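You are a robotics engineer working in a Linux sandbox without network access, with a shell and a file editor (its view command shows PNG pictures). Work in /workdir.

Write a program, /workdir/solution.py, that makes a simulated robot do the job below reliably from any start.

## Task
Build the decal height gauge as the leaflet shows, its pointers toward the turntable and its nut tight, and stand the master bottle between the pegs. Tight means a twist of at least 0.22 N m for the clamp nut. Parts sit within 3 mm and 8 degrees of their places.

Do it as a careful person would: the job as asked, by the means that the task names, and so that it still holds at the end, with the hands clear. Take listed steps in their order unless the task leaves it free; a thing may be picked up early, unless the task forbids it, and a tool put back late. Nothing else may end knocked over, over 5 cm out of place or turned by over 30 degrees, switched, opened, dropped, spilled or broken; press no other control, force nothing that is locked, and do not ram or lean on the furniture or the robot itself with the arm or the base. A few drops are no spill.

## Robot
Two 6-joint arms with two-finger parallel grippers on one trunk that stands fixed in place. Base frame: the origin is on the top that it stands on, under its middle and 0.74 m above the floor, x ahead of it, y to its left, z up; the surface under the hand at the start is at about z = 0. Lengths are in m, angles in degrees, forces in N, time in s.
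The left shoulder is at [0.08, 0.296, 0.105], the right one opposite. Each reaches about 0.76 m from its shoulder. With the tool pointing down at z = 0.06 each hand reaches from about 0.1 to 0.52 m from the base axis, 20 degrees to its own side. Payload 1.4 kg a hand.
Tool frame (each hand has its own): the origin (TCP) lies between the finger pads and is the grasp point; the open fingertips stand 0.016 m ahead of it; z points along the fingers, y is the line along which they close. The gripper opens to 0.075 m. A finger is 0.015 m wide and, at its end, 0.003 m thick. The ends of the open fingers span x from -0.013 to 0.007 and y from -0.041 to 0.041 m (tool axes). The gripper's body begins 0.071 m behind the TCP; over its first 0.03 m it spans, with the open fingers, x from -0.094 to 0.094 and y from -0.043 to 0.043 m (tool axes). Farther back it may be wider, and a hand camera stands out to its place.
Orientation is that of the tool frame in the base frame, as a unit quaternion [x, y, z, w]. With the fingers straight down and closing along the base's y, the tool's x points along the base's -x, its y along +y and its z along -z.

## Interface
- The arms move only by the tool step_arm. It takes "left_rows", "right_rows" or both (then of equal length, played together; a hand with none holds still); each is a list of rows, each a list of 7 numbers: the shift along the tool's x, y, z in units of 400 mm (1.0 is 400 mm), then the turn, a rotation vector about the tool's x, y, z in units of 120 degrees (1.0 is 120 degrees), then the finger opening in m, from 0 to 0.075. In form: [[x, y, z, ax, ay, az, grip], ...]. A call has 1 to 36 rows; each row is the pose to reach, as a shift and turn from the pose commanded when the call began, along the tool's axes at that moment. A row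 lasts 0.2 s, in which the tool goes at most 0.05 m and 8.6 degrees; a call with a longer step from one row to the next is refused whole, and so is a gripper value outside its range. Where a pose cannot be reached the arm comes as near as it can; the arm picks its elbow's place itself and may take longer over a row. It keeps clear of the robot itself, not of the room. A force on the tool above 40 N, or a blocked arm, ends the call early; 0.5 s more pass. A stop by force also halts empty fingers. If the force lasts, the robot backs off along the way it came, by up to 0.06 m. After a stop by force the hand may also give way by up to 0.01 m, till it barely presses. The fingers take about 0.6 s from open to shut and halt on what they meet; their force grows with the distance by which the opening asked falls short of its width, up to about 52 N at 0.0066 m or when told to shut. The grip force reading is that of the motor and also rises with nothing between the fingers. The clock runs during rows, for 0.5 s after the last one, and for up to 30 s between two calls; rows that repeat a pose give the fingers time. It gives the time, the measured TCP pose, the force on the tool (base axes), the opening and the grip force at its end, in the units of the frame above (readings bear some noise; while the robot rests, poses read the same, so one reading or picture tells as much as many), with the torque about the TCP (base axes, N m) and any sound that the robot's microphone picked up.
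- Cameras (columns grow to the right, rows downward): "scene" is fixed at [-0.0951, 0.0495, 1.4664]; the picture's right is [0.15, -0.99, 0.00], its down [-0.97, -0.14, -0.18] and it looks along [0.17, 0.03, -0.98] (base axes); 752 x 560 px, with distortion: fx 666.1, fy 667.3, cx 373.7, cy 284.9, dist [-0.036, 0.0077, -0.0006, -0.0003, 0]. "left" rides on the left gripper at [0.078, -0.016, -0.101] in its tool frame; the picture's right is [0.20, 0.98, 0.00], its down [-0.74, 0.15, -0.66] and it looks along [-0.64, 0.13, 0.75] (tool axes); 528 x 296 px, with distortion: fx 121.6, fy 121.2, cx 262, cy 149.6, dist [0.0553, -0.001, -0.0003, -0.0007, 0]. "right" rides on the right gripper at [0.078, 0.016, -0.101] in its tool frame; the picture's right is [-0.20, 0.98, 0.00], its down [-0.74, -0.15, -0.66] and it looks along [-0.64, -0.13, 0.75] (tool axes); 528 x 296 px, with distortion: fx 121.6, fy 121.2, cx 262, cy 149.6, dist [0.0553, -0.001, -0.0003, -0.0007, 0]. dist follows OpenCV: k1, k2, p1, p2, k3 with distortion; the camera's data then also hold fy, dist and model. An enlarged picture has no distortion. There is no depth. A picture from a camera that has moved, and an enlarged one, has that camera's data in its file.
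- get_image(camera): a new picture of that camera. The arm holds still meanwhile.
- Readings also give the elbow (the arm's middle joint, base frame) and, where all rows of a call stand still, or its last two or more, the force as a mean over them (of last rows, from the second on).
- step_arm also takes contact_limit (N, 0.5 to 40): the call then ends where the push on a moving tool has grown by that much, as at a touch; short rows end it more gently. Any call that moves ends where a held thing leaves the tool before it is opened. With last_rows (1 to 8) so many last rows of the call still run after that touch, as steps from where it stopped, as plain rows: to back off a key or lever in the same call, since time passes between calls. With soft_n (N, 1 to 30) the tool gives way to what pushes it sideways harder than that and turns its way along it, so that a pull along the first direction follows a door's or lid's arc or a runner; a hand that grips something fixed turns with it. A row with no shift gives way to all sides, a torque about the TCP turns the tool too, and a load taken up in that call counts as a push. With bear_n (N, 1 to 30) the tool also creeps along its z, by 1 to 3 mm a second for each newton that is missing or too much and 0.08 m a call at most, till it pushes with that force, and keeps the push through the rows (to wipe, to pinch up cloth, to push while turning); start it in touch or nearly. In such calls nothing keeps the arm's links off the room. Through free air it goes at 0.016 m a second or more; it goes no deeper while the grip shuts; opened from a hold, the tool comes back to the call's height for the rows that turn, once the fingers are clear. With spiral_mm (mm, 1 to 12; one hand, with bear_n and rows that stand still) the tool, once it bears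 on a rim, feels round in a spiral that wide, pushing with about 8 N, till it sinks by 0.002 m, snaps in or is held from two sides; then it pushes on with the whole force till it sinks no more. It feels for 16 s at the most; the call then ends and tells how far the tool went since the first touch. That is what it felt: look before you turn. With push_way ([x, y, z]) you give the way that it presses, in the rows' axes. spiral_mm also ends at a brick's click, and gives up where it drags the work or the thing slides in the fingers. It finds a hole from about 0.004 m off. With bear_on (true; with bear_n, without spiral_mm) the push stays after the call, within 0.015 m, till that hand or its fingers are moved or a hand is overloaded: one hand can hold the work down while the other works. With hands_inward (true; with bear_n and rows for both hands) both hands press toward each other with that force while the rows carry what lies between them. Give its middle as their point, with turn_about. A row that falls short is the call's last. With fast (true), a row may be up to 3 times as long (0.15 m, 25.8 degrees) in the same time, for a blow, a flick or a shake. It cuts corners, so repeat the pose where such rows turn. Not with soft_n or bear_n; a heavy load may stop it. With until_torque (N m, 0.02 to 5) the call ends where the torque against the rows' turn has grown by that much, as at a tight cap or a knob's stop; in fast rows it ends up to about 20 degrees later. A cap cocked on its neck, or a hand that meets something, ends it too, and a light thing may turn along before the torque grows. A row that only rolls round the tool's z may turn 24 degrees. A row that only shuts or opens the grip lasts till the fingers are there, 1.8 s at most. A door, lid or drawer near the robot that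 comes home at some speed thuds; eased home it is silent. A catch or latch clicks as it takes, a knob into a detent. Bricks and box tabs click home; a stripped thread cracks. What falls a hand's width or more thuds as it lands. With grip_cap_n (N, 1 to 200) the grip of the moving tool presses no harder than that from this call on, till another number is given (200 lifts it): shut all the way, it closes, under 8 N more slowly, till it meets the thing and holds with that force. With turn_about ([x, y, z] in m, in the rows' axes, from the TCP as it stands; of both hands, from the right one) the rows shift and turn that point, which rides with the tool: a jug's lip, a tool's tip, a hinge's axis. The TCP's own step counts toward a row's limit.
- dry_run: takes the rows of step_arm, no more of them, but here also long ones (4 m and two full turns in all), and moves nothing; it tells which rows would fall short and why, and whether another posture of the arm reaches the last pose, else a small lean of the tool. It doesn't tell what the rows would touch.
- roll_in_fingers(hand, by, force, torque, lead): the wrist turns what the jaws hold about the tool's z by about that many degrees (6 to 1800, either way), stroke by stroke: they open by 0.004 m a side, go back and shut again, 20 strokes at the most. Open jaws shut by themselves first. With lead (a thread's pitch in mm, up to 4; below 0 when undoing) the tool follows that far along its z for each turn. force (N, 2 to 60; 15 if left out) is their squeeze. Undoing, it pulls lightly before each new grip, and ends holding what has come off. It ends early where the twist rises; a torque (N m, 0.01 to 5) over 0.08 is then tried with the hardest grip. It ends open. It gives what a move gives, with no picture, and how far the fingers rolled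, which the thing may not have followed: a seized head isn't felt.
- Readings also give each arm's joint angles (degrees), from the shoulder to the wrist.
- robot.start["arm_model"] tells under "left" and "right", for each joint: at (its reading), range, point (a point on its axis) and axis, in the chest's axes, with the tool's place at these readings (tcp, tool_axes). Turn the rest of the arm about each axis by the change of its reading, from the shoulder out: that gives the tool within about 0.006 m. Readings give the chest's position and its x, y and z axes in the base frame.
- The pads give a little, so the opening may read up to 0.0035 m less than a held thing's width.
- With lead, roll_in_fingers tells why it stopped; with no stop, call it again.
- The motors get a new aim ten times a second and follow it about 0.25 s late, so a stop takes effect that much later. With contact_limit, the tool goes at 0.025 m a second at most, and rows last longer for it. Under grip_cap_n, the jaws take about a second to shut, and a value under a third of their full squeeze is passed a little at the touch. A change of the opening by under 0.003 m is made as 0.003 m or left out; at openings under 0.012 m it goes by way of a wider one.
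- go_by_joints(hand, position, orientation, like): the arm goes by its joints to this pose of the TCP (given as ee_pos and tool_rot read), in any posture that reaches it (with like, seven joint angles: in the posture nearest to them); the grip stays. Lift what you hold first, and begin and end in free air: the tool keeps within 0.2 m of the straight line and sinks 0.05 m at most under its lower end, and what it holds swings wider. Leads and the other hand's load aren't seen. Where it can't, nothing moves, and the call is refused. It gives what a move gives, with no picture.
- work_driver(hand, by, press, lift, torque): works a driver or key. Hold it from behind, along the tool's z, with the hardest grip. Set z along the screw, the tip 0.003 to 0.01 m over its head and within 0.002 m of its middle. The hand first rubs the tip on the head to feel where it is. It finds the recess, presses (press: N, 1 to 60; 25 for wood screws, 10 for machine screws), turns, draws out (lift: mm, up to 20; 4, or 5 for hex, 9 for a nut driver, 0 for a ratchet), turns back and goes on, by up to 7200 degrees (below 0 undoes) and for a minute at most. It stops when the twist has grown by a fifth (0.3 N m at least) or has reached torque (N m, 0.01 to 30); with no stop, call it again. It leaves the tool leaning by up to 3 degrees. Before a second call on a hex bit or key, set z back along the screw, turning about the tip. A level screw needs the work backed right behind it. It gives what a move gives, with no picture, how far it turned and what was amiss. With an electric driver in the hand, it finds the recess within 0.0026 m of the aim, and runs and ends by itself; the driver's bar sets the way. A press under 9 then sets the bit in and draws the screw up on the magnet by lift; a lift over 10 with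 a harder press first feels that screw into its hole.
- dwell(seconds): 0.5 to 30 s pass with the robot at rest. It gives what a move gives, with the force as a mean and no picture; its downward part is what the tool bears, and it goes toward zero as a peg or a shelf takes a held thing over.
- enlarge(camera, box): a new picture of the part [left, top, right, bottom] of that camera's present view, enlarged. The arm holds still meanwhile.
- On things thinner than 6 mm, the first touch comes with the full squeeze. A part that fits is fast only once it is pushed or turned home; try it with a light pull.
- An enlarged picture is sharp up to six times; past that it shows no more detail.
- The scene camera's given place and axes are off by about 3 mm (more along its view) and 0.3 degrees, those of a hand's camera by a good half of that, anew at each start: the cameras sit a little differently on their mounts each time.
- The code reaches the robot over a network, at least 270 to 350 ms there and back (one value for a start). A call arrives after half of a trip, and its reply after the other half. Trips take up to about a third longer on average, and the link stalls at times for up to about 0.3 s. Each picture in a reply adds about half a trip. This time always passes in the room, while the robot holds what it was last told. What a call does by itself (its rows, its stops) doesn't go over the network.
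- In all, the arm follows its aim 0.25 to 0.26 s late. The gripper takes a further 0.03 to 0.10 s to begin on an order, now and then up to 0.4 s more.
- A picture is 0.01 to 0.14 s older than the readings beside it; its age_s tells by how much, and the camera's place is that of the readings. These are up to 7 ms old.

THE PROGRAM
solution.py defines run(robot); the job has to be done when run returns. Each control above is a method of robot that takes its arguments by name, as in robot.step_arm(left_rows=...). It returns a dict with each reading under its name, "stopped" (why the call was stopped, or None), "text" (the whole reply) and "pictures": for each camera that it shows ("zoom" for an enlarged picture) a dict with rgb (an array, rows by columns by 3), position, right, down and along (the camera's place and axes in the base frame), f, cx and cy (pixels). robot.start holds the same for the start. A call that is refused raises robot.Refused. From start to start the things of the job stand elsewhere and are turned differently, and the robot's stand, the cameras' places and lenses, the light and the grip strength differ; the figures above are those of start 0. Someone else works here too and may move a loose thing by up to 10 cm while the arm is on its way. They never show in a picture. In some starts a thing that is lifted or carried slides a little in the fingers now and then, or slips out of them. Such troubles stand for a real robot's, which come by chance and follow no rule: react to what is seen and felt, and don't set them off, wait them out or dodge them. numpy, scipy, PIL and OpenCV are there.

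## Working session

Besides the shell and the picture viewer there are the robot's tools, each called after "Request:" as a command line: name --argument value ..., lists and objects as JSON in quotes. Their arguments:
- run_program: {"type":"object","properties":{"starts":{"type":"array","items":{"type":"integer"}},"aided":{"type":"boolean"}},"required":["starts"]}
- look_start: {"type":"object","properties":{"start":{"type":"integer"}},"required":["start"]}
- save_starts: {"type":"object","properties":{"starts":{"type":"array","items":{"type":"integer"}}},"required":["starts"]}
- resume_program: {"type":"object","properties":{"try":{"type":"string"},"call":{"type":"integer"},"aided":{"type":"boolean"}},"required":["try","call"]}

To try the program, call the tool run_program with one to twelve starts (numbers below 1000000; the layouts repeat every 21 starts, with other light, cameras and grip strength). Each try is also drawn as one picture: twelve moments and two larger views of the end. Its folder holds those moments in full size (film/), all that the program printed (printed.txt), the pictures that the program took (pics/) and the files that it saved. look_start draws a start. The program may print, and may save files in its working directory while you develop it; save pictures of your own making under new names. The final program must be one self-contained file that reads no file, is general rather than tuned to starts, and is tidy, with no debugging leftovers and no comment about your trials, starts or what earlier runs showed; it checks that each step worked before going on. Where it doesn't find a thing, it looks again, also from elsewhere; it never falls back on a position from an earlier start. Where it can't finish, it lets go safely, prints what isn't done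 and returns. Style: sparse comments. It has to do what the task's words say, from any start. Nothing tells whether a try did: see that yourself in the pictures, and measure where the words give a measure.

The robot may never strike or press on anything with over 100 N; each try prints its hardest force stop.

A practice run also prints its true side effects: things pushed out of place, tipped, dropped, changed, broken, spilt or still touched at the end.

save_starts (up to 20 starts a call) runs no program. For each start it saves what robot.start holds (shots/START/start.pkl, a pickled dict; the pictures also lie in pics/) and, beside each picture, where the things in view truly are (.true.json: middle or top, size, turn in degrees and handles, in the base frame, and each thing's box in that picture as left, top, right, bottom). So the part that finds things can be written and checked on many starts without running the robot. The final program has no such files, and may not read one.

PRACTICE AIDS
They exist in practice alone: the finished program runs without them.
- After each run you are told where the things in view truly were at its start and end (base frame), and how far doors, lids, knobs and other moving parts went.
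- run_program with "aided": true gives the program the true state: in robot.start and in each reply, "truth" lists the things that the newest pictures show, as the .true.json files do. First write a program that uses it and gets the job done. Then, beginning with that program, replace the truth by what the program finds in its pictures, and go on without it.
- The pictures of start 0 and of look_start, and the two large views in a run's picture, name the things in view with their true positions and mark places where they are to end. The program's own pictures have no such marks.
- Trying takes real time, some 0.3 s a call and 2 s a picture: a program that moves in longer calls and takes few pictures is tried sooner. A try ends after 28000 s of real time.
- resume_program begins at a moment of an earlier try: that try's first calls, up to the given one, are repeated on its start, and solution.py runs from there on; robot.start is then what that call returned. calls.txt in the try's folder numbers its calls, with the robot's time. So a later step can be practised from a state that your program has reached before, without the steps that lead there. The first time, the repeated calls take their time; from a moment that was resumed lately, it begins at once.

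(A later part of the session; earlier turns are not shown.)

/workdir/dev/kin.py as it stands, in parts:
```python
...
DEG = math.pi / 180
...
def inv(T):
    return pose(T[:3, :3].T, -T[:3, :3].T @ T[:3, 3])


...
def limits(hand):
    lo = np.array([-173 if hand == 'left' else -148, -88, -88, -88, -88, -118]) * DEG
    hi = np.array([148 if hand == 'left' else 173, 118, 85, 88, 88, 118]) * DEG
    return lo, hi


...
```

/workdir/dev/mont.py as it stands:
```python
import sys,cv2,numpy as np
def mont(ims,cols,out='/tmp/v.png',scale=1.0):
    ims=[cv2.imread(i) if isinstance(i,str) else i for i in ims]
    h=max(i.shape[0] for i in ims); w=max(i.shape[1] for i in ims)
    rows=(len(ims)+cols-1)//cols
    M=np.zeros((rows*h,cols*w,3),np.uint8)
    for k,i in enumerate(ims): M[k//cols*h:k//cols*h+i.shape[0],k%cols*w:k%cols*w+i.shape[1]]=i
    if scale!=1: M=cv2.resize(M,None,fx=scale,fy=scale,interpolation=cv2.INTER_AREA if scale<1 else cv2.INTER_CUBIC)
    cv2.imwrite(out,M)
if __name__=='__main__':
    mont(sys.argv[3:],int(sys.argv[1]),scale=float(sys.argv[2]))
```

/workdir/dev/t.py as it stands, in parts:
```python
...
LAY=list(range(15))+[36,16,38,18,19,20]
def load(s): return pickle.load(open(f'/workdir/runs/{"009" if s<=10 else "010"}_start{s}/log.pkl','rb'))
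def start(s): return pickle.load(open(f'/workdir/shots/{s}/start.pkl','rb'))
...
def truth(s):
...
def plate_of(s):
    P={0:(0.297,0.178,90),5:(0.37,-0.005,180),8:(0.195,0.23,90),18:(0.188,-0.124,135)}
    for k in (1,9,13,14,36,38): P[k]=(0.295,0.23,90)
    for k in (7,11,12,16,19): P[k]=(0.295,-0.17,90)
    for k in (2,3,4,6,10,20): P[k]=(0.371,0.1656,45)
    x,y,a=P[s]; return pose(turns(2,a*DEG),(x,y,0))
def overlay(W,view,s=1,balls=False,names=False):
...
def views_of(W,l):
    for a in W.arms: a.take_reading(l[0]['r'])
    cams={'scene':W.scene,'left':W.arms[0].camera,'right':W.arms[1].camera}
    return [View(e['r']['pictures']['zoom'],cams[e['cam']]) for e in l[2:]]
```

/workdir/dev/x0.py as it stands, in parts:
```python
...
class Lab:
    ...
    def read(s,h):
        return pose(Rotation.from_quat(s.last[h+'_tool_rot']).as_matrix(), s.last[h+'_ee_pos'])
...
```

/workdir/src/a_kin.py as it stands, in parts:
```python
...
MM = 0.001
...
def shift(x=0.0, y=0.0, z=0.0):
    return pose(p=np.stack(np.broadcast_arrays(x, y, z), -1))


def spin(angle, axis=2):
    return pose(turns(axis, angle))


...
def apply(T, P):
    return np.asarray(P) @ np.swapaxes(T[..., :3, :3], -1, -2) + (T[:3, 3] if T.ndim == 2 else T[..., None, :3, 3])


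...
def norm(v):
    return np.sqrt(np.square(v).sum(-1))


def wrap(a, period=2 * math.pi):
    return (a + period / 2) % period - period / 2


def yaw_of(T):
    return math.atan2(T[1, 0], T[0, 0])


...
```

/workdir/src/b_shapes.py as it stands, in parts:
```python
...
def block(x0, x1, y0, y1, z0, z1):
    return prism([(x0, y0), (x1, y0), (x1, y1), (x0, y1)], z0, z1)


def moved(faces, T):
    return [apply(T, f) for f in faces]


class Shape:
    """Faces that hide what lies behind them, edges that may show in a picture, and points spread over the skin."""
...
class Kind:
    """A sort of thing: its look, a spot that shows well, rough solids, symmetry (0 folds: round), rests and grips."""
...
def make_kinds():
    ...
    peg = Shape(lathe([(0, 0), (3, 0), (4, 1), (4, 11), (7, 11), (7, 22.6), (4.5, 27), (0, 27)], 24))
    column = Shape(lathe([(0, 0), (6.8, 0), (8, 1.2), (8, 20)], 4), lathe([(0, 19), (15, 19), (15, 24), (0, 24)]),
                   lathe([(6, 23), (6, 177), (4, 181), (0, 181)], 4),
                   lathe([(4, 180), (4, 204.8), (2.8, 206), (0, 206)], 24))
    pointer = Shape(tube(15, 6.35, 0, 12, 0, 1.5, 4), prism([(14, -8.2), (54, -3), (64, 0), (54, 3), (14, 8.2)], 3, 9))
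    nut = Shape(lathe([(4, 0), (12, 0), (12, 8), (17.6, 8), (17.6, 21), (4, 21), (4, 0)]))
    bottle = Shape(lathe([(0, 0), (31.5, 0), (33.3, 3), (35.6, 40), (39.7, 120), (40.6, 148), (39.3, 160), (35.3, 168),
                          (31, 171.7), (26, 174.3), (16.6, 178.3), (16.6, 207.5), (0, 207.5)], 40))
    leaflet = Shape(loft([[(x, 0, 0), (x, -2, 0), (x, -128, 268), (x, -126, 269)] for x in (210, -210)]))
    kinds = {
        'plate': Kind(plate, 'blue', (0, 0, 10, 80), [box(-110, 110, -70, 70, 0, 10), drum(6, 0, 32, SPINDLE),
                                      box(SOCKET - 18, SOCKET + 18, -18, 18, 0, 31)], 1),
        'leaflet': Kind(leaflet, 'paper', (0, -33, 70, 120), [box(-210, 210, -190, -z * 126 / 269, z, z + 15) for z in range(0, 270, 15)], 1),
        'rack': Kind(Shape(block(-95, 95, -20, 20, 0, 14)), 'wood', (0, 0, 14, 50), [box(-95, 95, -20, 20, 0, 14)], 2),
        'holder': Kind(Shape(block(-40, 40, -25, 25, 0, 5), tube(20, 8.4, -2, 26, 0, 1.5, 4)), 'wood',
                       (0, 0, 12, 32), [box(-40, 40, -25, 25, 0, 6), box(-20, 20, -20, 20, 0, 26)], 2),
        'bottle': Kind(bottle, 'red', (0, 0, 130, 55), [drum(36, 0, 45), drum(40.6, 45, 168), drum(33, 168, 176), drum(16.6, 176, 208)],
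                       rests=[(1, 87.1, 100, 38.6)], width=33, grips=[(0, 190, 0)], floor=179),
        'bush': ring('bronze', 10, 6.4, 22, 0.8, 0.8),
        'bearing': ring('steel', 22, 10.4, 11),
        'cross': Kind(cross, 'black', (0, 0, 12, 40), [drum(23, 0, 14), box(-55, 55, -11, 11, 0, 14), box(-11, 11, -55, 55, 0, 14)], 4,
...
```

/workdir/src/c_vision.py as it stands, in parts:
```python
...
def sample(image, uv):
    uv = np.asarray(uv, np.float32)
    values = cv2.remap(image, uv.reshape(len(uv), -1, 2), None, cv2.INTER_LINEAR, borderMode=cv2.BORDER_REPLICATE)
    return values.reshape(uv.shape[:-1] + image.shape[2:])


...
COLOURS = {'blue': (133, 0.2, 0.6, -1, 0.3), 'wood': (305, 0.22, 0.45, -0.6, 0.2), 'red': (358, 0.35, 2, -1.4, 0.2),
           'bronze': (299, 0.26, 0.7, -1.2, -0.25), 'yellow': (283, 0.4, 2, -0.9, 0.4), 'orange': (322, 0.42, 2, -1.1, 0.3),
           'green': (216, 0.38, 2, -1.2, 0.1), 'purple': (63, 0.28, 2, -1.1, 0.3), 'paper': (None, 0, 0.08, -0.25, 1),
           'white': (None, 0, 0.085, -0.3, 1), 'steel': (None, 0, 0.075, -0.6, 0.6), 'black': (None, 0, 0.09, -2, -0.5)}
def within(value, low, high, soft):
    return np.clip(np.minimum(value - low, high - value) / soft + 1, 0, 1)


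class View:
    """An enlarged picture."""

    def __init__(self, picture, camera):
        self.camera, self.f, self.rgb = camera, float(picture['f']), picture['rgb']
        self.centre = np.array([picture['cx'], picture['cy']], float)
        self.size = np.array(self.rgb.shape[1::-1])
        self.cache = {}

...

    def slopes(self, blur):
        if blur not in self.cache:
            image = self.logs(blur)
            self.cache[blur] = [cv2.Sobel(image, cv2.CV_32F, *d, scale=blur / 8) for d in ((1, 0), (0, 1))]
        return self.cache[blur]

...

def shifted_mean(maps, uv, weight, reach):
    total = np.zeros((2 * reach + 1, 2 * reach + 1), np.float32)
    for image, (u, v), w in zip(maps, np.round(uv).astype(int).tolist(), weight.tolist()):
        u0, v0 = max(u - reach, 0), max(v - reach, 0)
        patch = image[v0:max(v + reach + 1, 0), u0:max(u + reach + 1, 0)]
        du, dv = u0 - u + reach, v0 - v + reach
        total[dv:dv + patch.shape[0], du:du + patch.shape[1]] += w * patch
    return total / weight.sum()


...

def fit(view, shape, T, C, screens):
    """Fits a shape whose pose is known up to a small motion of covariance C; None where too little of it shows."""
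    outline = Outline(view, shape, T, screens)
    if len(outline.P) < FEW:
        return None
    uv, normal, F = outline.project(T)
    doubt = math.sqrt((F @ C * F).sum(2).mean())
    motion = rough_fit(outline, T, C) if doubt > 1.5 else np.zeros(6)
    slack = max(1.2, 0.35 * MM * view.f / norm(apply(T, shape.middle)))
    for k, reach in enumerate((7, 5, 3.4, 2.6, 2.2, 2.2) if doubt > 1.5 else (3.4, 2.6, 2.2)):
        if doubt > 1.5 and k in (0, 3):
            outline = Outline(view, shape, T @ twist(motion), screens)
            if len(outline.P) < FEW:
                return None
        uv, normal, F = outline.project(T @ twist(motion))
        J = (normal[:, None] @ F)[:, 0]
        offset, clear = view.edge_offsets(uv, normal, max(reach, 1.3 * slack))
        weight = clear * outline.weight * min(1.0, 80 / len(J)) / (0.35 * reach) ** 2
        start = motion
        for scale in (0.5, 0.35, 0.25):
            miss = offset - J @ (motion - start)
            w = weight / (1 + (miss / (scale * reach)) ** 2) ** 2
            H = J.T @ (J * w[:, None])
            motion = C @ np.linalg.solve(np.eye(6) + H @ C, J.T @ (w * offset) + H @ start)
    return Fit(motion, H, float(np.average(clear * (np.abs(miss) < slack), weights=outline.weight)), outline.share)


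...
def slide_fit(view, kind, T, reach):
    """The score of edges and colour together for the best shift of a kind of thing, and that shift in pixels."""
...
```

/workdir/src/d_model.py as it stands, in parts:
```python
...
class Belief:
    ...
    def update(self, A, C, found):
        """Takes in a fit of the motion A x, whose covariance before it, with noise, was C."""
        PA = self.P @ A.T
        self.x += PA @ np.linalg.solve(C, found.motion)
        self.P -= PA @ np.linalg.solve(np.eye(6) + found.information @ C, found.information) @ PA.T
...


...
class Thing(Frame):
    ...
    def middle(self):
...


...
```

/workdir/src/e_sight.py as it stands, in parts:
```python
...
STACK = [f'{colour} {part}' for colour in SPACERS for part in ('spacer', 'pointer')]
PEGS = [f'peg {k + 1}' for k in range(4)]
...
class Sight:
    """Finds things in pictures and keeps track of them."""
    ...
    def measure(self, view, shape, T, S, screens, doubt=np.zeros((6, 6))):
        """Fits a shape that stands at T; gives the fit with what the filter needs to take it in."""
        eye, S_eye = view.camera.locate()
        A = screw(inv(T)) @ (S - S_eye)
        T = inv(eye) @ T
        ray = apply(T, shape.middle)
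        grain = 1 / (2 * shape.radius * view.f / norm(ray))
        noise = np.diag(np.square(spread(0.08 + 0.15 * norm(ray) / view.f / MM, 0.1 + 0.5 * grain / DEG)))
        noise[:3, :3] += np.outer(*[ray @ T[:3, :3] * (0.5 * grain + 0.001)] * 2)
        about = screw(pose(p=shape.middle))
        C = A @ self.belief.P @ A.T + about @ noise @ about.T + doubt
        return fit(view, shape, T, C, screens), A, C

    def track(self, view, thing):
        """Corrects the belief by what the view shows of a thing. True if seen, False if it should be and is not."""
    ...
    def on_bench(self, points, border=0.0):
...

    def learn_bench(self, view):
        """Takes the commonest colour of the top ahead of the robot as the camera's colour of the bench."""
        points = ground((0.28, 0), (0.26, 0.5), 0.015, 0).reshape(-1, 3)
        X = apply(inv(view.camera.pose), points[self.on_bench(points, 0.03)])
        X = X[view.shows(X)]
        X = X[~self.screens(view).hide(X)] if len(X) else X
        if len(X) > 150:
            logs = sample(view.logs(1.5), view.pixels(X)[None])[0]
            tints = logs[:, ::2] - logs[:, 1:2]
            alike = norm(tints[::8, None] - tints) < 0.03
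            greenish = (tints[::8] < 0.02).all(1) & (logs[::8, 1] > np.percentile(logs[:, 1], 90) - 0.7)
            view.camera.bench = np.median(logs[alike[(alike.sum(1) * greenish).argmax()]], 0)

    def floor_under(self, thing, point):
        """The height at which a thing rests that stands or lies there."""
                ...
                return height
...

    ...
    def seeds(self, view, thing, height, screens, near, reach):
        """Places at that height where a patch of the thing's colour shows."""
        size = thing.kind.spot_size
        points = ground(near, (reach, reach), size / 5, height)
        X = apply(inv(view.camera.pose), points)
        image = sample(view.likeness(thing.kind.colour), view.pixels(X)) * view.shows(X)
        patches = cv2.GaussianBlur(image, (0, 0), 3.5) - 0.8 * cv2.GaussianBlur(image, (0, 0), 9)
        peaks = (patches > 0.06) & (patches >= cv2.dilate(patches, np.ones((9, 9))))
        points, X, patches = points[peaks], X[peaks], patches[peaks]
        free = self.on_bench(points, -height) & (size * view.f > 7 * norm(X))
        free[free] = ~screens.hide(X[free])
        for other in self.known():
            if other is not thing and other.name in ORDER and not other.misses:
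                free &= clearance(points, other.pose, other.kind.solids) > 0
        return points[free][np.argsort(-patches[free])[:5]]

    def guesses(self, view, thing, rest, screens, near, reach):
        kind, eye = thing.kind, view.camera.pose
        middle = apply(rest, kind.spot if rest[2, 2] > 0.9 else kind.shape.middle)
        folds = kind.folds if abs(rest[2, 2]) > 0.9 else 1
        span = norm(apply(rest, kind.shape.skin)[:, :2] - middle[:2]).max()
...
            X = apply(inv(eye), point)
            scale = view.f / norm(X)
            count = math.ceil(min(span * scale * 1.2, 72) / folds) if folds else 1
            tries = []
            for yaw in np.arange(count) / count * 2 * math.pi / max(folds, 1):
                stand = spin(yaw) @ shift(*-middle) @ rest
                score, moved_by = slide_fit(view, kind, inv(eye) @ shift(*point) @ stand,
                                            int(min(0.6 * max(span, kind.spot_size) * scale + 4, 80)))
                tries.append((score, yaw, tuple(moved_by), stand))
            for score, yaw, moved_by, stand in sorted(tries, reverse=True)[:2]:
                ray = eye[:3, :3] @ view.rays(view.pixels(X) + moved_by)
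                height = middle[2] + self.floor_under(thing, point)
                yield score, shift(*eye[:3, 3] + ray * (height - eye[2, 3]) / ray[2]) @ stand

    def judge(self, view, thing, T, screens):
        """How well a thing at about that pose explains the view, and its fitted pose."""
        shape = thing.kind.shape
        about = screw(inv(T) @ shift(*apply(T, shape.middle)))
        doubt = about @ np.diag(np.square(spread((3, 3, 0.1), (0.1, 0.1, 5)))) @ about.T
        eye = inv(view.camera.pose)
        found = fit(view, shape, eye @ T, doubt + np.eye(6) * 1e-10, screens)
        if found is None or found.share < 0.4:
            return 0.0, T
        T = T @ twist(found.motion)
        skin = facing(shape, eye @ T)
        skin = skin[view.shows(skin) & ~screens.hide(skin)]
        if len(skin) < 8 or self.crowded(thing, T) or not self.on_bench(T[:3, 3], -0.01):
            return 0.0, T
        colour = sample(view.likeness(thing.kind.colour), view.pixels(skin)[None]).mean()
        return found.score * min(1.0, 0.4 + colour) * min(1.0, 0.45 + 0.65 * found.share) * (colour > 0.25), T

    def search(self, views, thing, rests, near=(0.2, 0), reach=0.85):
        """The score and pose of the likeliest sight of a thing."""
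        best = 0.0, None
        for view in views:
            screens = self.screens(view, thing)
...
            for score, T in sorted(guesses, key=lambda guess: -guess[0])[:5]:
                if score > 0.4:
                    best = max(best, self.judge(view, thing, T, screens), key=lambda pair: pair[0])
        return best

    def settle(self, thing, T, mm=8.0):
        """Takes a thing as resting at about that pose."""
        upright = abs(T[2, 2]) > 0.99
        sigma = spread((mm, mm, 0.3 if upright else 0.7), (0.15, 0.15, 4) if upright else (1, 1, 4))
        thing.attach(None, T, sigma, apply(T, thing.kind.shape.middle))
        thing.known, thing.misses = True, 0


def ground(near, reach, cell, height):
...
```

```bash
cd /workdir; python - <<'E'
s=open('src/c_vision.py').read()
old=s[s.index('class View:'):s.index('    def slopes(self, blur):')]
new='''def likeness(logs, colour):
    """How much like the colour each pixel is, from the logarithms of its red, green and blue over the bench top's."""
    red, blue = (logs[..., k] - logs[..., 1] - 0.09 for k in (0, 2))
    hue, *limits = COLOURS[colour]
    like = within(np.hypot(red, blue), *limits[:2], 0.1 if hue else 0.03) * within(logs.mean(-1), *limits[2:], 0.15)
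    if hue:
        like *= within(wrap(np.arctan2(blue, red) / DEG - hue, 360), -9, 9, 8)
    return like.astype(np.float32)


class View:
    """A picture without distortion."""

    def __init__(self, camera, rgb, f, centre):
        self.camera, self.rgb, self.f, self.centre = camera, rgb, float(f), np.array(centre, float)
        self.size = np.array(rgb.shape[1::-1])
        self.cache = {}

    def pixels(self, X):
        return X[..., :2] / np.maximum(X[..., 2:], MM) * self.f + self.centre

    def rays(self, uv):
        return np.concatenate([(uv - self.centre) / self.f, np.ones(uv.shape[:-1] + (1,))], -1)

    def shows(self, X):
        uv = self.pixels(X)
        return ((uv > 2) & (uv < self.size - 3)).all(-1) & (X[..., 2] > 0.01)

    def part(self, X, radius, most=1000):
        """The part that shows all within the radius of a point, made smaller if over so many pixels wide."""
        uv = self.pixels(X + radius * np.vstack([np.eye(3), -np.eye(3)]))
        low = np.clip(uv.min(0) - 8, 0, self.size - 16).astype(int)
        high = np.clip(uv.max(0) + 8, low + 16, self.size).astype(int)
        k = math.ceil((high - low).max() / most)
        rgb = self.rgb[low[1]:high[1], low[0]:high[0]]
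        if k > 1:
            rgb = cv2.resize(rgb, None, fx=1 / k, fy=1 / k, interpolation=cv2.INTER_AREA)
        return View(self.camera, rgb, self.f / k, (self.centre - low + 0.5) / k - 0.5)

    def logs(self, blur):
        return np.log(cv2.GaussianBlur(self.rgb.astype(np.float32), (0, 0), blur) + 30)

    def logs_at(self, X):
        if 'smooth' not in self.cache:
            self.cache['smooth'] = cv2.GaussianBlur(self.rgb, (0, 0), 1.0)
        return np.log(sample(self.cache['smooth'], self.pixels(X)).astype(np.float32) + 30)

    def likeness(self, colour):
        if colour not in self.cache:
            self.cache[colour] = likeness(self.logs(1.0) - self.camera.bench, colour)
        return self.cache[colour]

'''
s=s.replace(old,new)
s=s.replace('''def shifted_mean(''','''def stitch(views):
    """Joins views of one camera from one place."""
    f = max(view.f for view in views)
    corners = np.array([[-view.centre, view.size - 1 - view.centre] / np.array(view.f / f) for view in views])
    low = corners[:, 0].min(0)
    rgb = np.zeros((*(corners[:, 1].max(0) - low).astype(int)[::-1], 3), np.uint8)
    for view, (corner, _) in zip(views, corners):
        cv2.warpAffine(view.rgb, np.c_[np.eye(2) * f / view.f, corner - low], rgb.shape[1::-1], rgb, cv2.INTER_LINEAR,
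                       cv2.BORDER_TRANSPARENT)
    return View(views[0].camera, rgb, f, -low)


def shifted_mean(''')
open('src/c_vision.py','w').write(s)

s=open('src/e_sight.py').read()
s=s.replace("logs = sample(view.logs(1.5), view.pixels(X)[None])[0]","logs = view.logs_at(X[None])[0]")
s=s.replace("image = sample(view.likeness(thing.kind.colour), view.pixels(X)) * view.shows(X)","image = likeness(view.logs_at(X) - view.camera.bench, thing.kind.colour) * view.shows(X)")
s=s.replace("        return fit(view, shape, T, C, screens), A, C","        sway = 3 * math.sqrt(np.trace(C[:3, :3])) + 3 * shape.radius * math.sqrt(np.trace(C[3:, 3:]))\n        return fit(view.part(ray, 1.3 * shape.radius + sway), shape, T, C, screens), A, C")
old=s[s.index('            X = apply(inv(eye), point)\n'):s.index('    def judge(')]
new='''            X, slack = apply(inv(eye), point), 0.6 * max(span, kind.spot_size)
            part = view.part(X, 1.2 * norm(kind.shape.skin - apply(inv(rest), middle)).max() + slack, 330)
            scale = part.f / norm(X)
            count = math.ceil(min(span * scale * 1.2, 72) / folds) if folds else 1
            tries = []
            for yaw in np.arange(count) / count * 2 * math.pi / max(folds, 1):
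                stand = spin(yaw) @ shift(*-middle) @ rest
                score, moved_by = slide_fit(part, kind, inv(eye) @ shift(*point) @ stand, int(slack * scale + 4), screens)
                tries.append((score, yaw, tuple(moved_by), stand))
            for score, yaw, moved_by, stand in sorted(tries, reverse=True)[:2]:
                ray = eye[:3, :3] @ part.rays(part.pixels(X) + moved_by)
                height = middle[2] + self.floor_under(thing, point)
                yield score, shift(*eye[:3, 3] + ray * (height - eye[2, 3]) / ray[2]) @ stand

'''.replace(", screens)\n                tries",")\n                tries")
s=s.replace(old,new)
s=s.replace("        found = fit(view, shape, eye @ T, doubt + np.eye(6) * 1e-10, screens)","        view = view.part(apply(eye @ T, shape.middle), 1.3 * shape.radius + 0.012, 500)\n        found = fit(view, shape, eye @ T, doubt + np.eye(6) * 1e-10, screens)")
old=s[s.index('    def search('):s.index('    def settle(')]
new='''    def search(self, view, thing, rests, near=(0.2, 0), reach=0.85):
        """The score and pose of the likeliest sight of a thing."""
        screens = self.screens(view, thing)
        guesses = [guess for rest in rests for guess in self.guesses(view, thing, rest, screens, near, reach)]
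        judged = [self.judge(view, thing, T, screens) for score, T in sorted(guesses, key=lambda pair: -pair[0])[:6]]
        return max(judged, key=lambda pair: pair[0], default=(0.0, None))

'''
s=s.replace(old,new).replace("[:5]]\n\n    def guesses","[:8]]\n\n    def guesses")
open('src/e_sight.py','w').write(s)
s=open('dev/t.py').read()
s=s.replace("[View(e['r']['pictures']['zoom'],cams[e['cam']]) for e in l[2:]]","[mk(e['r']['pictures']['zoom'],cams[e['cam']]) for e in l[2:]]")+"def mk(p,cam): return View(cam,p['rgb'],p['f'],(p['cx'],p['cy']))\n"
open('dev/t.py','w').write(s)
E
cat > dev/det.py <<'E'
from t import *
SEARCH=['plate','leaflet','bottle','rack','holder']+STACK[1::2]+STACK[::2]+['bush','cross','nut','bearing','washer']+PEGS+['column']
def survey(s,names=SEARCH):
    W=Sight(types.SimpleNamespace(start=start(s)),ArmModel); l=load(s); V=views_of(W,l); w=stitch(V[:9]); W.learn_bench(w); tr=truth(s); P=plate_of(s)
    tr.update(plate=P,rack=P@shift(0.3055,-0.085),holder=P@shift(-0.15,-0.125),leaflet=P@shift(-0.15,-0.235))
    out=[]; t00=time.time()
    for n in names:
        t=W.things[n]; t0=time.time()
        sc,T=W.search(w,t,t.kind.rests[:1])
        if sc<0.55 and t.kind.rests[1:]:
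            sc,T=max((sc,T),W.search(w,t,t.kind.rests[1:]),key=lambda p:p[0])
        e=''
        if sc>0.3:
            c=[norm(apply(T,t.kind.shape.middle)[:2]-apply(U,t.kind.shape.middle)[:2]) for k,U in tr.items() if k.rstrip(' 1234')==n.rstrip(' 1234')]
            e='?' if not c else '' if min(c)<(0.06 if n=='leaflet' else 0.027) else f'!{min(c)*1000:.0f}'
            if n in ('plate','leaflet') and abs(wrap(yaw_of(T)-yaw_of(P)))>0.1: e+='!yaw'
            if abs(T[2,2])<0.9: e+='L'
        if sc>0.45:
            W.settle(t,T); W.track(w,t)
        out.append(f'{n[:3] if n not in STACK else n[0]+n.split()[1][0]}:{sc*100:.0f}{e}'+(f'({time.time()-t0:.0f}s)' if time.time()-t0>4 else ''))
    print(s,' '.join(out),f'{time.time()-t00:.0f}s',flush=True)
    return W,V,w
if __name__=='__main__':
    for s in [int(a) for a in sys.argv[2:]] or LAY:
        W,V,w=survey(s,SEARCH[:int(sys.argv[1])]); cv2.imwrite(f'/tmp/d{s}.png',overlay(W,w,0.7,False,True))
E
cd dev; export OMP_NUM_THREADS=1 OPENBLAS_NUM_THREADS=1; (python det.py 5 0 1 2 3 4 5 6 7 8 9 10 > /tmp/a.txt &  python det.py 5 11 12 13 14 36 16 38 18 19 20 > /tmp/b.txt; wait); cat /tmp/a.txt /tmp/b.txt
```

```text
0 pla:80 lea:66 bot:0 rac:49 hol:84 2s
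1 pla:75 lea:70 bot:70? rac:80 hol:82 1s
2 pla:60 lea:74 bot:75? rac:87 hol:76 1s
3 pla:80 lea:0 bot:73? rac:85 hol:86 1s
4 pla:74 lea:55 bot:79? rac:83 hol:82 1s
5 pla:62 lea:19 bot:72? rac:80 hol:81 1s
6 pla:0 lea:13 bot:76? rac:84 hol:85 2s
7 pla:76 lea:70 bot:74? rac:89 hol:0 1s
8 pla:77 lea:0 bot:73? rac:84 hol:83 1s
9 pla:69 lea:61 bot:18 rac:68 hol:71 2s
10 pla:18 lea:57 bot:84? rac:88 hol:85 2s
11 pla:24 lea:11 bot:54? rac:70 hol:84 3s
12 pla:67 lea:60 bot:73? rac:87 hol:75 1s
13 pla:76 lea:65 bot:57? rac:91 hol:87 1s
14 pla:76 lea:0 bot:65? rac:80 hol:77 1s
36 pla:74 lea:0 bot:69? rac:82 hol:81 1s
16 pla:60 lea:31!150!yaw bot:74? rac:90 hol:0 1s
38 pla:86 lea:55 bot:69? rac:77 hol:89 1s
18 pla:70 lea:0 bot:75? rac:82 hol:80 1s
19 pla:68 lea:66 bot:80? rac:15 hol:82 1s
20 pla:77 lea:45 bot:64? rac:21 hol:82 2s
```

```bash
cd /workdir/dev; cat > lf.py <<'E'
from det import *
ims=[]
for s in (3,6,8,10,11,14):
    W,V,w=survey(s,['plate']); t=W.things['leaflet']; P=plate_of(s)
    im=overlay(W,w,0.35); eye=inv(W.scene.pose)
    for t in (W.plate,t):
        sc=W.screens(w,t); sd=W.seeds(w,t,t.kind.spot[2],sc,(0.2,0),0.85)
        for p in sd: cv2.circle(im,tuple((w.pixels(apply(eye,p))*0.35).astype(int).tolist()),5,(0,0,255) if t is W.plate else (255,0,0),2)
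        g=sorted(W.guesses(w,t,np.eye(4),sc,(0.2,0),0.85),key=lambda p:-p[0])[:3]
        print('  ',[(round(a,2),((inv(P)@T)[:2,3]*1000).round(),round(yaw_of(inv(P)@T)/DEG)) for a,T in g])
    ims.append(im)
mont(ims,3)
E
python lf.py
```

```text
3 pla:80 1s
   [(0.89, array([-0., -1.]), 0), (0.85, array([-2., -1.]), 180), (0.48, array([-280., -312.]), 5)]
   [(0.99, array([ 600., -447.]), -95), (0.96, array([ 611., -435.]), -90), (0.96, array([-163., -243.]), 1)]
6 pla:0 1s
   [(0.56, array([-30., -24.]), -145), (0.53, array([-33., -17.]), -155), (0.48, array([   8., -463.]), 95)]
   [(1.08, array([624., 203.]), -90), (0.99, array([624., -73.]), -90), (0.98, array([624., 123.]), -95)]
8 pla:77 1s
   [(1.05, array([-3.,  0.]), 0), (0.96, array([-4., -1.]), 180), (0.56, array([-215., -302.]), -179)]
   []
10 pla:18 1s
   [(0.53, array([-41., -31.]), 145), (0.53, array([-58., -45.]), 135), (0.51, array([-283., -316.]), -5)]
   [(0.94, array([786., 126.]), -65), (0.93, array([ 265., -471.]), 179), (0.87, array([ 256., -469.]), -175)]
11 pla:24 1s
   [(0.74, array([-218., -396.]), 100), (0.73, array([-224., -282.]), -175), (0.7, array([-242., -305.]), -5)]
   [(0.89, array([287., 151.]), 145), (0.83, array([ 599., -176.]), 105), (0.79, array([ 89., 384.]), -175)]
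14 pla:76 1s
   [(1.11, array([-2.,  4.]), 0), (1.03, array([-3.,  3.]), 180), (0.48, array([-301., -340.]), 80)]
   [(0.88, array([-427.,  473.]), 75), (0.86, array([-390.,  378.]), 135), (0.79, array([-687., -195.]), 177)]
```

View /tmp/v.png

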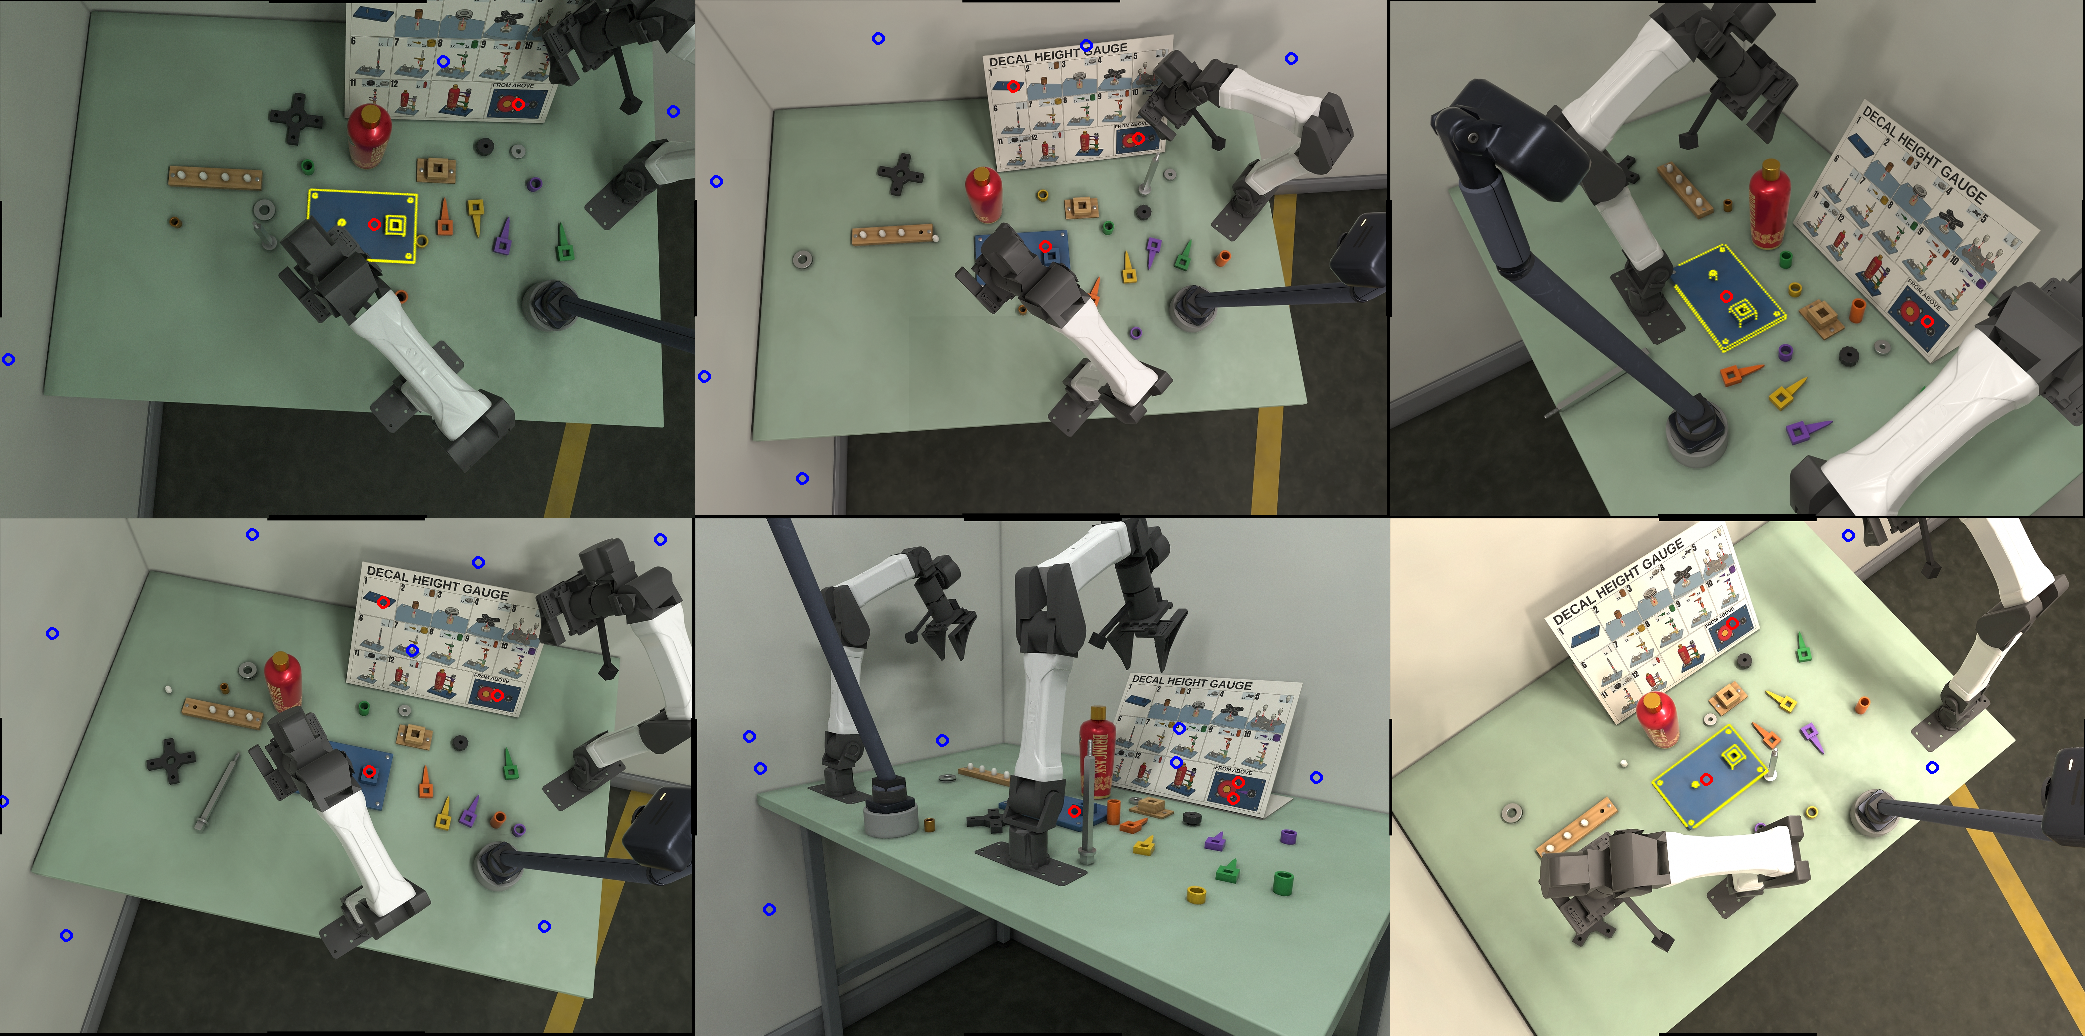

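```bash
cd /workdir/dev; cat > lf.py <<'E'
from det import *
ims=[]
for s in (2,19,1):
    W,V,w=survey(s,['plate','leaflet']); t=W.things['leaflet']
    a=math.radians(25); x,u=np.meshgrid(np.arange(230,-230,-.7),np.arange(320,-20,-.7))
    g=np.stack([x,-u*math.sin(a),u*math.cos(a)],-1)*MM
    im=np.ascontiguousarray(sample(w.rgb,w.pixels(apply(inv(W.scene.pose)@t.pose,g)))[...,::-1])
    L=likeness(np.log(im[...,::-1].astype(np.float32)+30)-W.scene.bench,'blue')>0.5
    L=cv2.morphologyEx(L.astype(np.uint8),cv2.MORPH_OPEN,np.ones((5,5)))
    n,lab,st,c=cv2.connectedComponentsWithStats(L); k=1+st[1:,4].argmax(); print(x[lab==k].min(),x[lab==k].max(),u[lab==k].min(),u[lab==k].max())
    cv2.rectangle(im,(int(20/.7),int(23/.7)),(int(440/.7),int(320/.7)),(0,255,255),1)
    ims.append(im)
mont(ims,3)
E
python lf.py
```

```text
2 pla:60 lea:74 1s
-201.199999999993 -93.39999999999475 -11.799999999994611 59.60000000000423
19 pla:68 lea:66 1s
-191.39999999999316 -132.5999999999941 12.000000000005002 80.60000000000389
1 pla:75 lea:70 1s
-196.29999999999308 -89.19999999999482 -6.199999999994702 64.50000000000415
```

View /tmp/v.png

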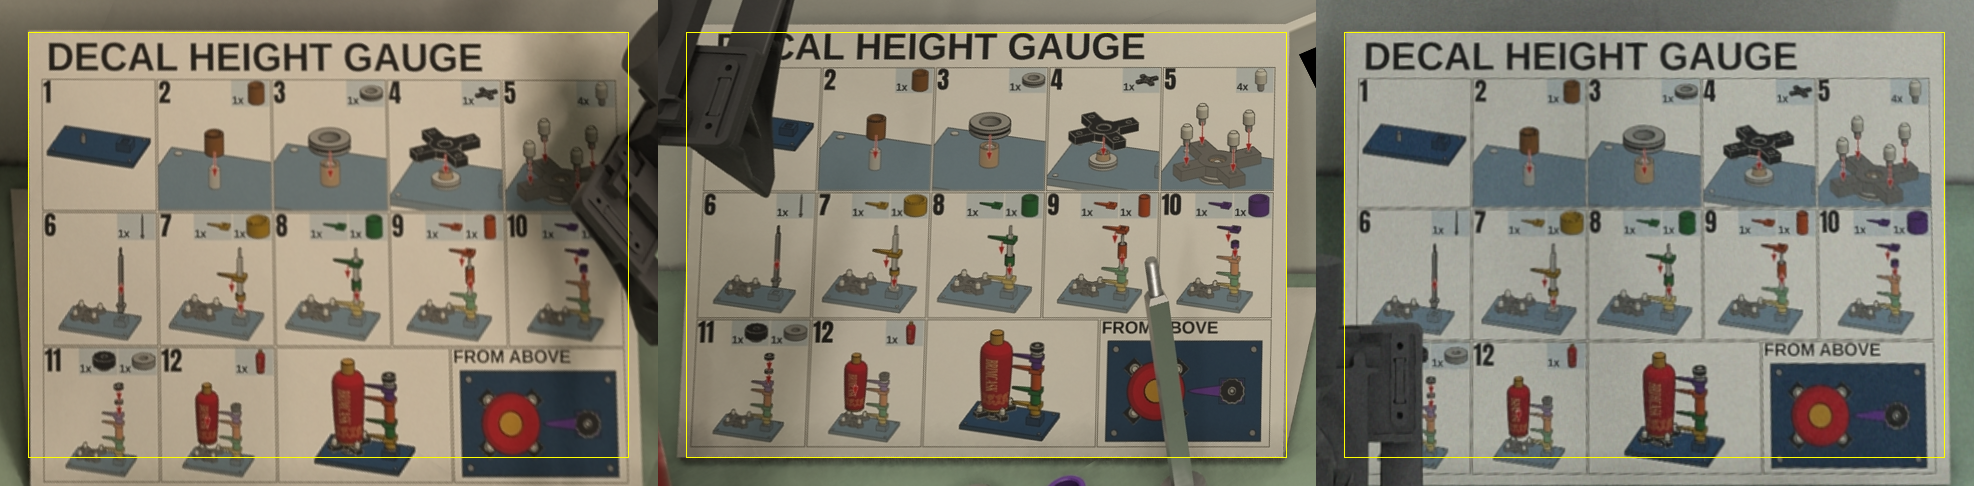

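```bash
cd /workdir; python - <<'E'
s=open('src/b_shapes.py').read()
old=s[s.index("    leaflet = Shape("):s.index("    kinds = {")]
new='''    lean = spin(-60.7 * DEG, 0)
    leaflet = Shape(moved(block(-210, 210, -308, 0, -2, 0), lean), marks=[moved(block(-191, -83, -85, -13, 0, 0.1), lean)])
    leaflet.skin = apply(lean, [(x, y, 0) for x in (-186, -175, -165, -92) for y in range(-78, -15, 6)]) * MM
    leaflet.skin_normals = np.tile(lean[:3, 2], (len(leaflet.skin), 1))
'''
s=s.replace(old,new).replace("Kind(leaflet, 'paper', (0, -33, 70, 120)","Kind(leaflet, 'blue', (-137, -24, 43, 55)").replace("-z * 126 / 269","-z * 151 / 269").replace("-210, 210, -190,","-210, 210, -200,")
open('src/b_shapes.py','w').write(s)
s=open('src/c_vision.py').read()
s=s.replace(" 'paper': (None, 0, 0.08, -0.25, 1),","")
open('src/c_vision.py','w').write(s)
s=open('src/e_sight.py').read()
s=s.replace("span = norm(apply(rest, kind.shape.skin)[:, :2] - middle[:2]).max()","corners = apply(rest, kind.shape.a) - middle\n        span = norm(corners[:, :2]).max()")
s=s.replace("0.6 * max(span, kind.spot_size)\n","max(0.6 * kind.spot_size, min(0.6 * span, 0.05))\n").replace("1.2 * norm(kind.shape.skin - apply(inv(rest), middle)).max() + slack, 330)","1.1 * norm(corners).max() + slack, 400)")
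s=s.replace("min(span * scale * 1.2, 72)","min(span * scale * 1.2, 90)")
open('src/e_sight.py','w').write(s)
E
cd dev; export OMP_NUM_THREADS=1 OPENBLAS_NUM_THREADS=1; (python det.py 50 0 1 2 3 4 5 6 7 8 9 10 > /tmp/a.txt &  python det.py 50 11 12 13 14 36 16 38 18 19 20 > /tmp/b.txt; wait); cat /tmp/a.txt /tmp/b.txt
```

```text
0 pla:80 lea:87 bot:0 rac:65 hol:84 yp:83 gp:77 op:86 pp:80 ys:79 gs:86 os:92 ps:90 bus:88 cro:59 nut:82? bea:51!309L was:86? peg:56 peg:50!106L peg:45!534 peg:45!534 col:34!341 9s
1 pla:75 lea:85 bot:70? rac:80 hol:82 yp:74 gp:74 op:75 pp:68 ys:89 gs:78 os:85 ps:83 bus:79 cro:54 nut:78? bea:56!343L was:41? peg:77 peg:40!663 peg:40!663 peg:40!663 col:62 10s
2 pla:60 lea:85 bot:77? rac:86 hol:76 yp:76 gp:72 op:76 pp:81 ys:76 gs:84 os:77 ps:85 bus:81 cro:58 nut:79? bea:77 was:79? peg:50!444 peg:46!442 peg:45!441 peg:31!637 col:48 9s
3 pla:80 lea:52 bot:73? rac:85 hol:85 yp:68 gp:71 op:77 pp:67 ys:87 gs:83 os:32!173L ps:82 bus:88 cro:60 nut:72? bea:81 was:79? peg:37!559 peg:37!559 peg:37!559 peg:37!559 col:21 8s
4 pla:74 lea:84 bot:77? rac:82 hol:82 yp:77 gp:63 op:43L pp:76 ys:79 gs:85 os:22 ps:87 bus:85 cro:52 nut:74? bea:70 was:75? peg:86 peg:48!246L peg:43!574 peg:43!574 col:67 6s
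5 pla:62 lea:83 bot:70? rac:81 hol:81 yp:79 gp:68 op:74 pp:71 ys:85 gs:83 os:89 ps:82 bus:83 cro:53 nut:75? bea:81 was:76? peg:71 peg:51!430 peg:39!342 peg:39!342 col:83 7s
6 pla:18 lea:84 bot:79? rac:84 hol:85 yp:78 gp:80 op:32L pp:83 ys:93 gs:89 os:89 ps:85 bus:83? cro:63 nut:81? bea:60!1019L was:39!666L peg:90 peg:52!579 peg:49!579 peg:43!579 col:54 10s
7 pla:76 lea:90 bot:75? rac:88 hol:0 yp:36!401L gp:68 op:36!237L pp:74 ys:83 gs:82 os:91 ps:84 bus:87 cro:61 nut:45?L bea:83 was:40?L peg:83 peg:36!682L peg:36!682L peg:36!682L col:76 7s
8 pla:76 lea:83 bot:72? rac:84 hol:81 yp:78 gp:32!409 op:87 pp:84 ys:88 gs:89 os:88 ps:88 bus:90 cro:3 nut:78? bea:30!290L was:62? peg:82 peg:81 peg:81 peg:80 col:46L 7s
9 pla:70 lea:87 bot:0 rac:69 hol:70 yp:85 gp:56 op:81 pp:71 ys:82 gs:82 os:85 ps:78 bus:86 cro:58 nut:72? bea:39?L was:98 peg:71 peg:44!240L peg:44!240L peg:44!240L col:44!336 8s
10 pla:17 lea:87 bot:84? rac:89 hol:86 yp:88 gp:78 op:82 pp:83 ys:46!504L gs:86 os:86 ps:86 bus:53!436L cro:63 nut:82? bea:35!687L was:44?L peg:77 peg:55!361 peg:53!361 peg:53!361 col:32!455L 9s
11 pla:25 lea:62 bot:35?L rac:71 hol:85 yp:81 gp:84 op:86 pp:83 ys:88 gs:91 os:92 ps:90 bus:89 cro:68 nut:88? bea:79 was:32?L peg:65!90L peg:63!63L peg:58!65L peg:73!568L col:55!422L 16s
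12 pla:66 lea:23 bot:73? rac:87 hol:74 yp:75 gp:30 op:77 pp:75 ys:84 gs:87 os:67 ps:81 bus:86 cro:66 nut:82? bea:89 was:60!654L peg:81!203 peg:49!951L peg:43!443L peg:43!443L col:65 7s
13 pla:77 lea:87 bot:59? rac:91 hol:89 yp:87 gp:74 op:84 pp:80 ys:83 gs:89 os:90 ps:92 bus:85 cro:54 nut:79? bea:27 was:82? peg:89 peg:48!335L peg:39!465 peg:39!465 col:34!745L 9s
14 pla:76 lea:83 bot:65? rac:81 hol:76 yp:72 gp:77 op:68 pp:64 ys:68 gs:0 os:84 ps:0 bus:64!399L cro:0 nut:81? bea:80 was:81? peg:86 peg:37!324 peg:37!324 peg:37!324 col:27 8s
36 pla:74 lea:87 bot:67? rac:82 hol:81 yp:77 gp:63 op:74 pp:64 ys:86 gs:78 os:89 ps:80 bus:62!419L cro:0 nut:69? bea:77 was:80? peg:82 peg:49L peg:35!125 peg:35!125 col:29 8s
16 pla:60 lea:86 bot:75? rac:90 hol:0 yp:84 gp:75 op:21 pp:77 ys:88 gs:0 os:89 ps:88 bus:86 cro:63 nut:78? bea:78 was:73? peg:81 peg:55!480L peg:42!643 peg:42!643 col:38!222L 7s
38 pla:86 lea:62 bot:72? rac:83 hol:87 yp:86 gp:70 op:81 pp:64 ys:85 gs:83 os:86 ps:77 bus:71 cro:63 nut:69? bea:84 was:81? peg:23 peg:23 peg:23 peg:23 col:77 7s
18 pla:69 lea:88 bot:76? rac:82 hol:79 yp:73 gp:79 op:27 pp:66 ys:86 gs:0 os:89 ps:0 bus:85 cro:58 nut:23 bea:71 was:85? peg:51!752L peg:40!500L peg:40!500L peg:40!500L col:38!243 9s
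19 pla:69 lea:78 bot:81? rac:18 hol:82 yp:88 gp:86 op:86 pp:85 ys:87 gs:84 os:13 ps:88 bus:87 cro:51 nut:69? bea:17 was:54? peg:32!448 peg:32!448 peg:32!448 peg:32!448 col:23 13s
20 pla:77 lea:85 bot:63? rac:36!35 hol:85 yp:79 gp:75 op:83 pp:79 ys:86 gs:72 os:87 ps:81 bus:64?L cro:52 nut:77? bea:77 was:81 peg:80 peg:43!396 peg:43!396 peg:43!396 col:16 7s
```

```bash
cd /workdir; python - <<'E'
s=open('src/e_sight.py').read()
old=s[s.index("        patches = cv2.GaussianBlur(image"):s.index("        points, X, patches = points[peaks]")]
new='''        image = cv2.GaussianBlur(image, (0, 0), 2.8)
        beside = [np.roll(image, (round(11 * math.cos(a)), round(11 * math.sin(a))), (0, 1)) for a in np.arange(8) * math.pi / 4]
        patches = image - np.sort(beside, 0)[-3]
        peaks = (patches > 0.1) & (patches >= cv2.dilate(patches, np.ones((9, 9))))
'''
s=s.replace(old,new).replace("self.on_bench(points, -height)","self.on_bench(points, -0.01 - 0.2 * height)")
s=s.replace("[np.argsort(-patches[free])[:8]]","[np.argsort(-patches[free])]").replace("for point in self.seeds(view, thing, middle[2], screens, near, reach):","for point in self.seeds(view, thing, middle[2], screens, near, reach)[:8 if folds == 1 else 24]:")
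s=s.replace("points = ground(near, (reach, reach), size / 5, height)","points = ground(near, (reach + size,) * 2, size / 5, height)")
open('src/e_sight.py','w').write(s)
E
cd dev; export OMP_NUM_THREADS=1 OPENBLAS_NUM_THREADS=1; (python det.py 50 0 1 2 3 4 5 6 7 8 9 10 > /tmp/a.txt &  python det.py 50 11 12 13 14 36 16 38 18 19 20 > /tmp/b.txt; wait); cat /tmp/a.txt /tmp/b.txt | cut -d' ' -f1-6,15-
```

```text
0 pla:80 lea:87 bot:0 rac:65 hol:84 bus:88 cro:59 nut:82? bea:50!309L was:86? peg:89 peg:85 peg:50!106L peg:46!108 col:34!341 9s
1 pla:75 lea:85 bot:70? rac:80 hol:82 bus:79 cro:55 nut:78? bea:21 was:40? peg:77 peg:33!214L peg:33!214L peg:33!214L col:61 8s
2 pla:24 lea:84 bot:77? rac:86 hol:75 bus:82 cro:59 nut:79? bea:77 was:78? peg:86 peg:86 peg:84 peg:83 col:48 8s
3 pla:80 lea:52 bot:73? rac:85 hol:85 bus:88 cro:60 nut:72? bea:81 was:79? peg:90 peg:88 peg:87 peg:87 col:63 6s
4 pla:74 lea:84 bot:76? rac:82 hol:81 bus:85 cro:52 nut:73? bea:74 was:75? peg:88 peg:87 peg:86 peg:85 col:66 5s
5 pla:62 lea:83 bot:70? rac:81 hol:81 bus:83 cro:53 nut:75? bea:81 was:76? peg:85 peg:85 peg:79 peg:71 col:82 5s
6 pla:18 lea:85 bot:79? rac:84 hol:86 bus:83? cro:63 nut:81? bea:85 was:75 peg:90 peg:87 peg:86 peg:86 col:54 8s
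7 pla:76 lea:90 bot:76? rac:88 hol:0 bus:87 cro:61 nut:62?L bea:82 was:53?L peg:89 peg:88 peg:83 peg:82 col:76 6s
8 pla:76 lea:83 bot:73? rac:84 hol:82 bus:90 cro:3 nut:78? bea:24 was:63? peg:82 peg:81 peg:81 peg:80 col:47L 8s
9 pla:69 lea:87 bot:0 rac:69 hol:70 bus:86 cro:58 nut:72? bea:24 was:97 peg:89 peg:86 peg:74 peg:39!346 col:53 8s
10 pla:17 lea:87 bot:84? rac:89 hol:86 bus:59!437L cro:63 nut:83? bea:78 was:78? peg:88 peg:88 peg:87 peg:77 col:75L 8s
11 pla:25 lea:57 bot:52? rac:72 hol:86 bus:92 cro:25 nut:87? bea:78 was:80? peg:68!85L peg:62!59L peg:62!60L peg:60 col:77 10s
12 pla:66 lea:27 bot:73? rac:87 hol:74 bus:86 cro:66 nut:81? bea:89 was:60 peg:85 peg:84 peg:82!203 peg:79 col:65 5s
13 pla:77 lea:87 bot:60? rac:91 hol:89 bus:85 cro:54 nut:79? bea:77 was:82? peg:90 peg:89 peg:88 peg:86 col:82 6s
14 pla:76 lea:83 bot:65? rac:81 hol:77 bus:64!399L cro:0 nut:81? bea:80 was:81? peg:86 peg:35!326 peg:35!326 peg:35!326 col:40!716L 8s
36 pla:74 lea:86 bot:67? rac:82 hol:81 bus:57!432L cro:0 nut:69? bea:76 was:78? peg:87 peg:86 peg:85 peg:82 col:61 6s
16 pla:60 lea:86 bot:75? rac:90 hol:0 bus:86 cro:63 nut:79? bea:78 was:73? peg:89 peg:89 peg:89 peg:81 col:82 5s
38 pla:86 lea:62 bot:72? rac:83 hol:87 bus:72 cro:63 nut:69? bea:84 was:81? peg:88 peg:88 peg:87 peg:85 col:77 5s
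18 pla:69 lea:88 bot:76? rac:82 hol:79 bus:85 cro:58 nut:36?L bea:71 was:85? peg:89 peg:87 peg:88 peg:87 col:37!245 6s
19 pla:69 lea:77 bot:81? rac:18 hol:82 bus:87 cro:51 nut:69? bea:47!500L was:54? peg:36!100L peg:36!100L peg:36!100L peg:36!100L col:66 9s
20 pla:77 lea:85 bot:63? rac:28 hol:85 bus:64?L cro:52 nut:78? bea:77 was:80 peg:80 peg:37!393 peg:37!393 peg:37!393 col:27 9s
```

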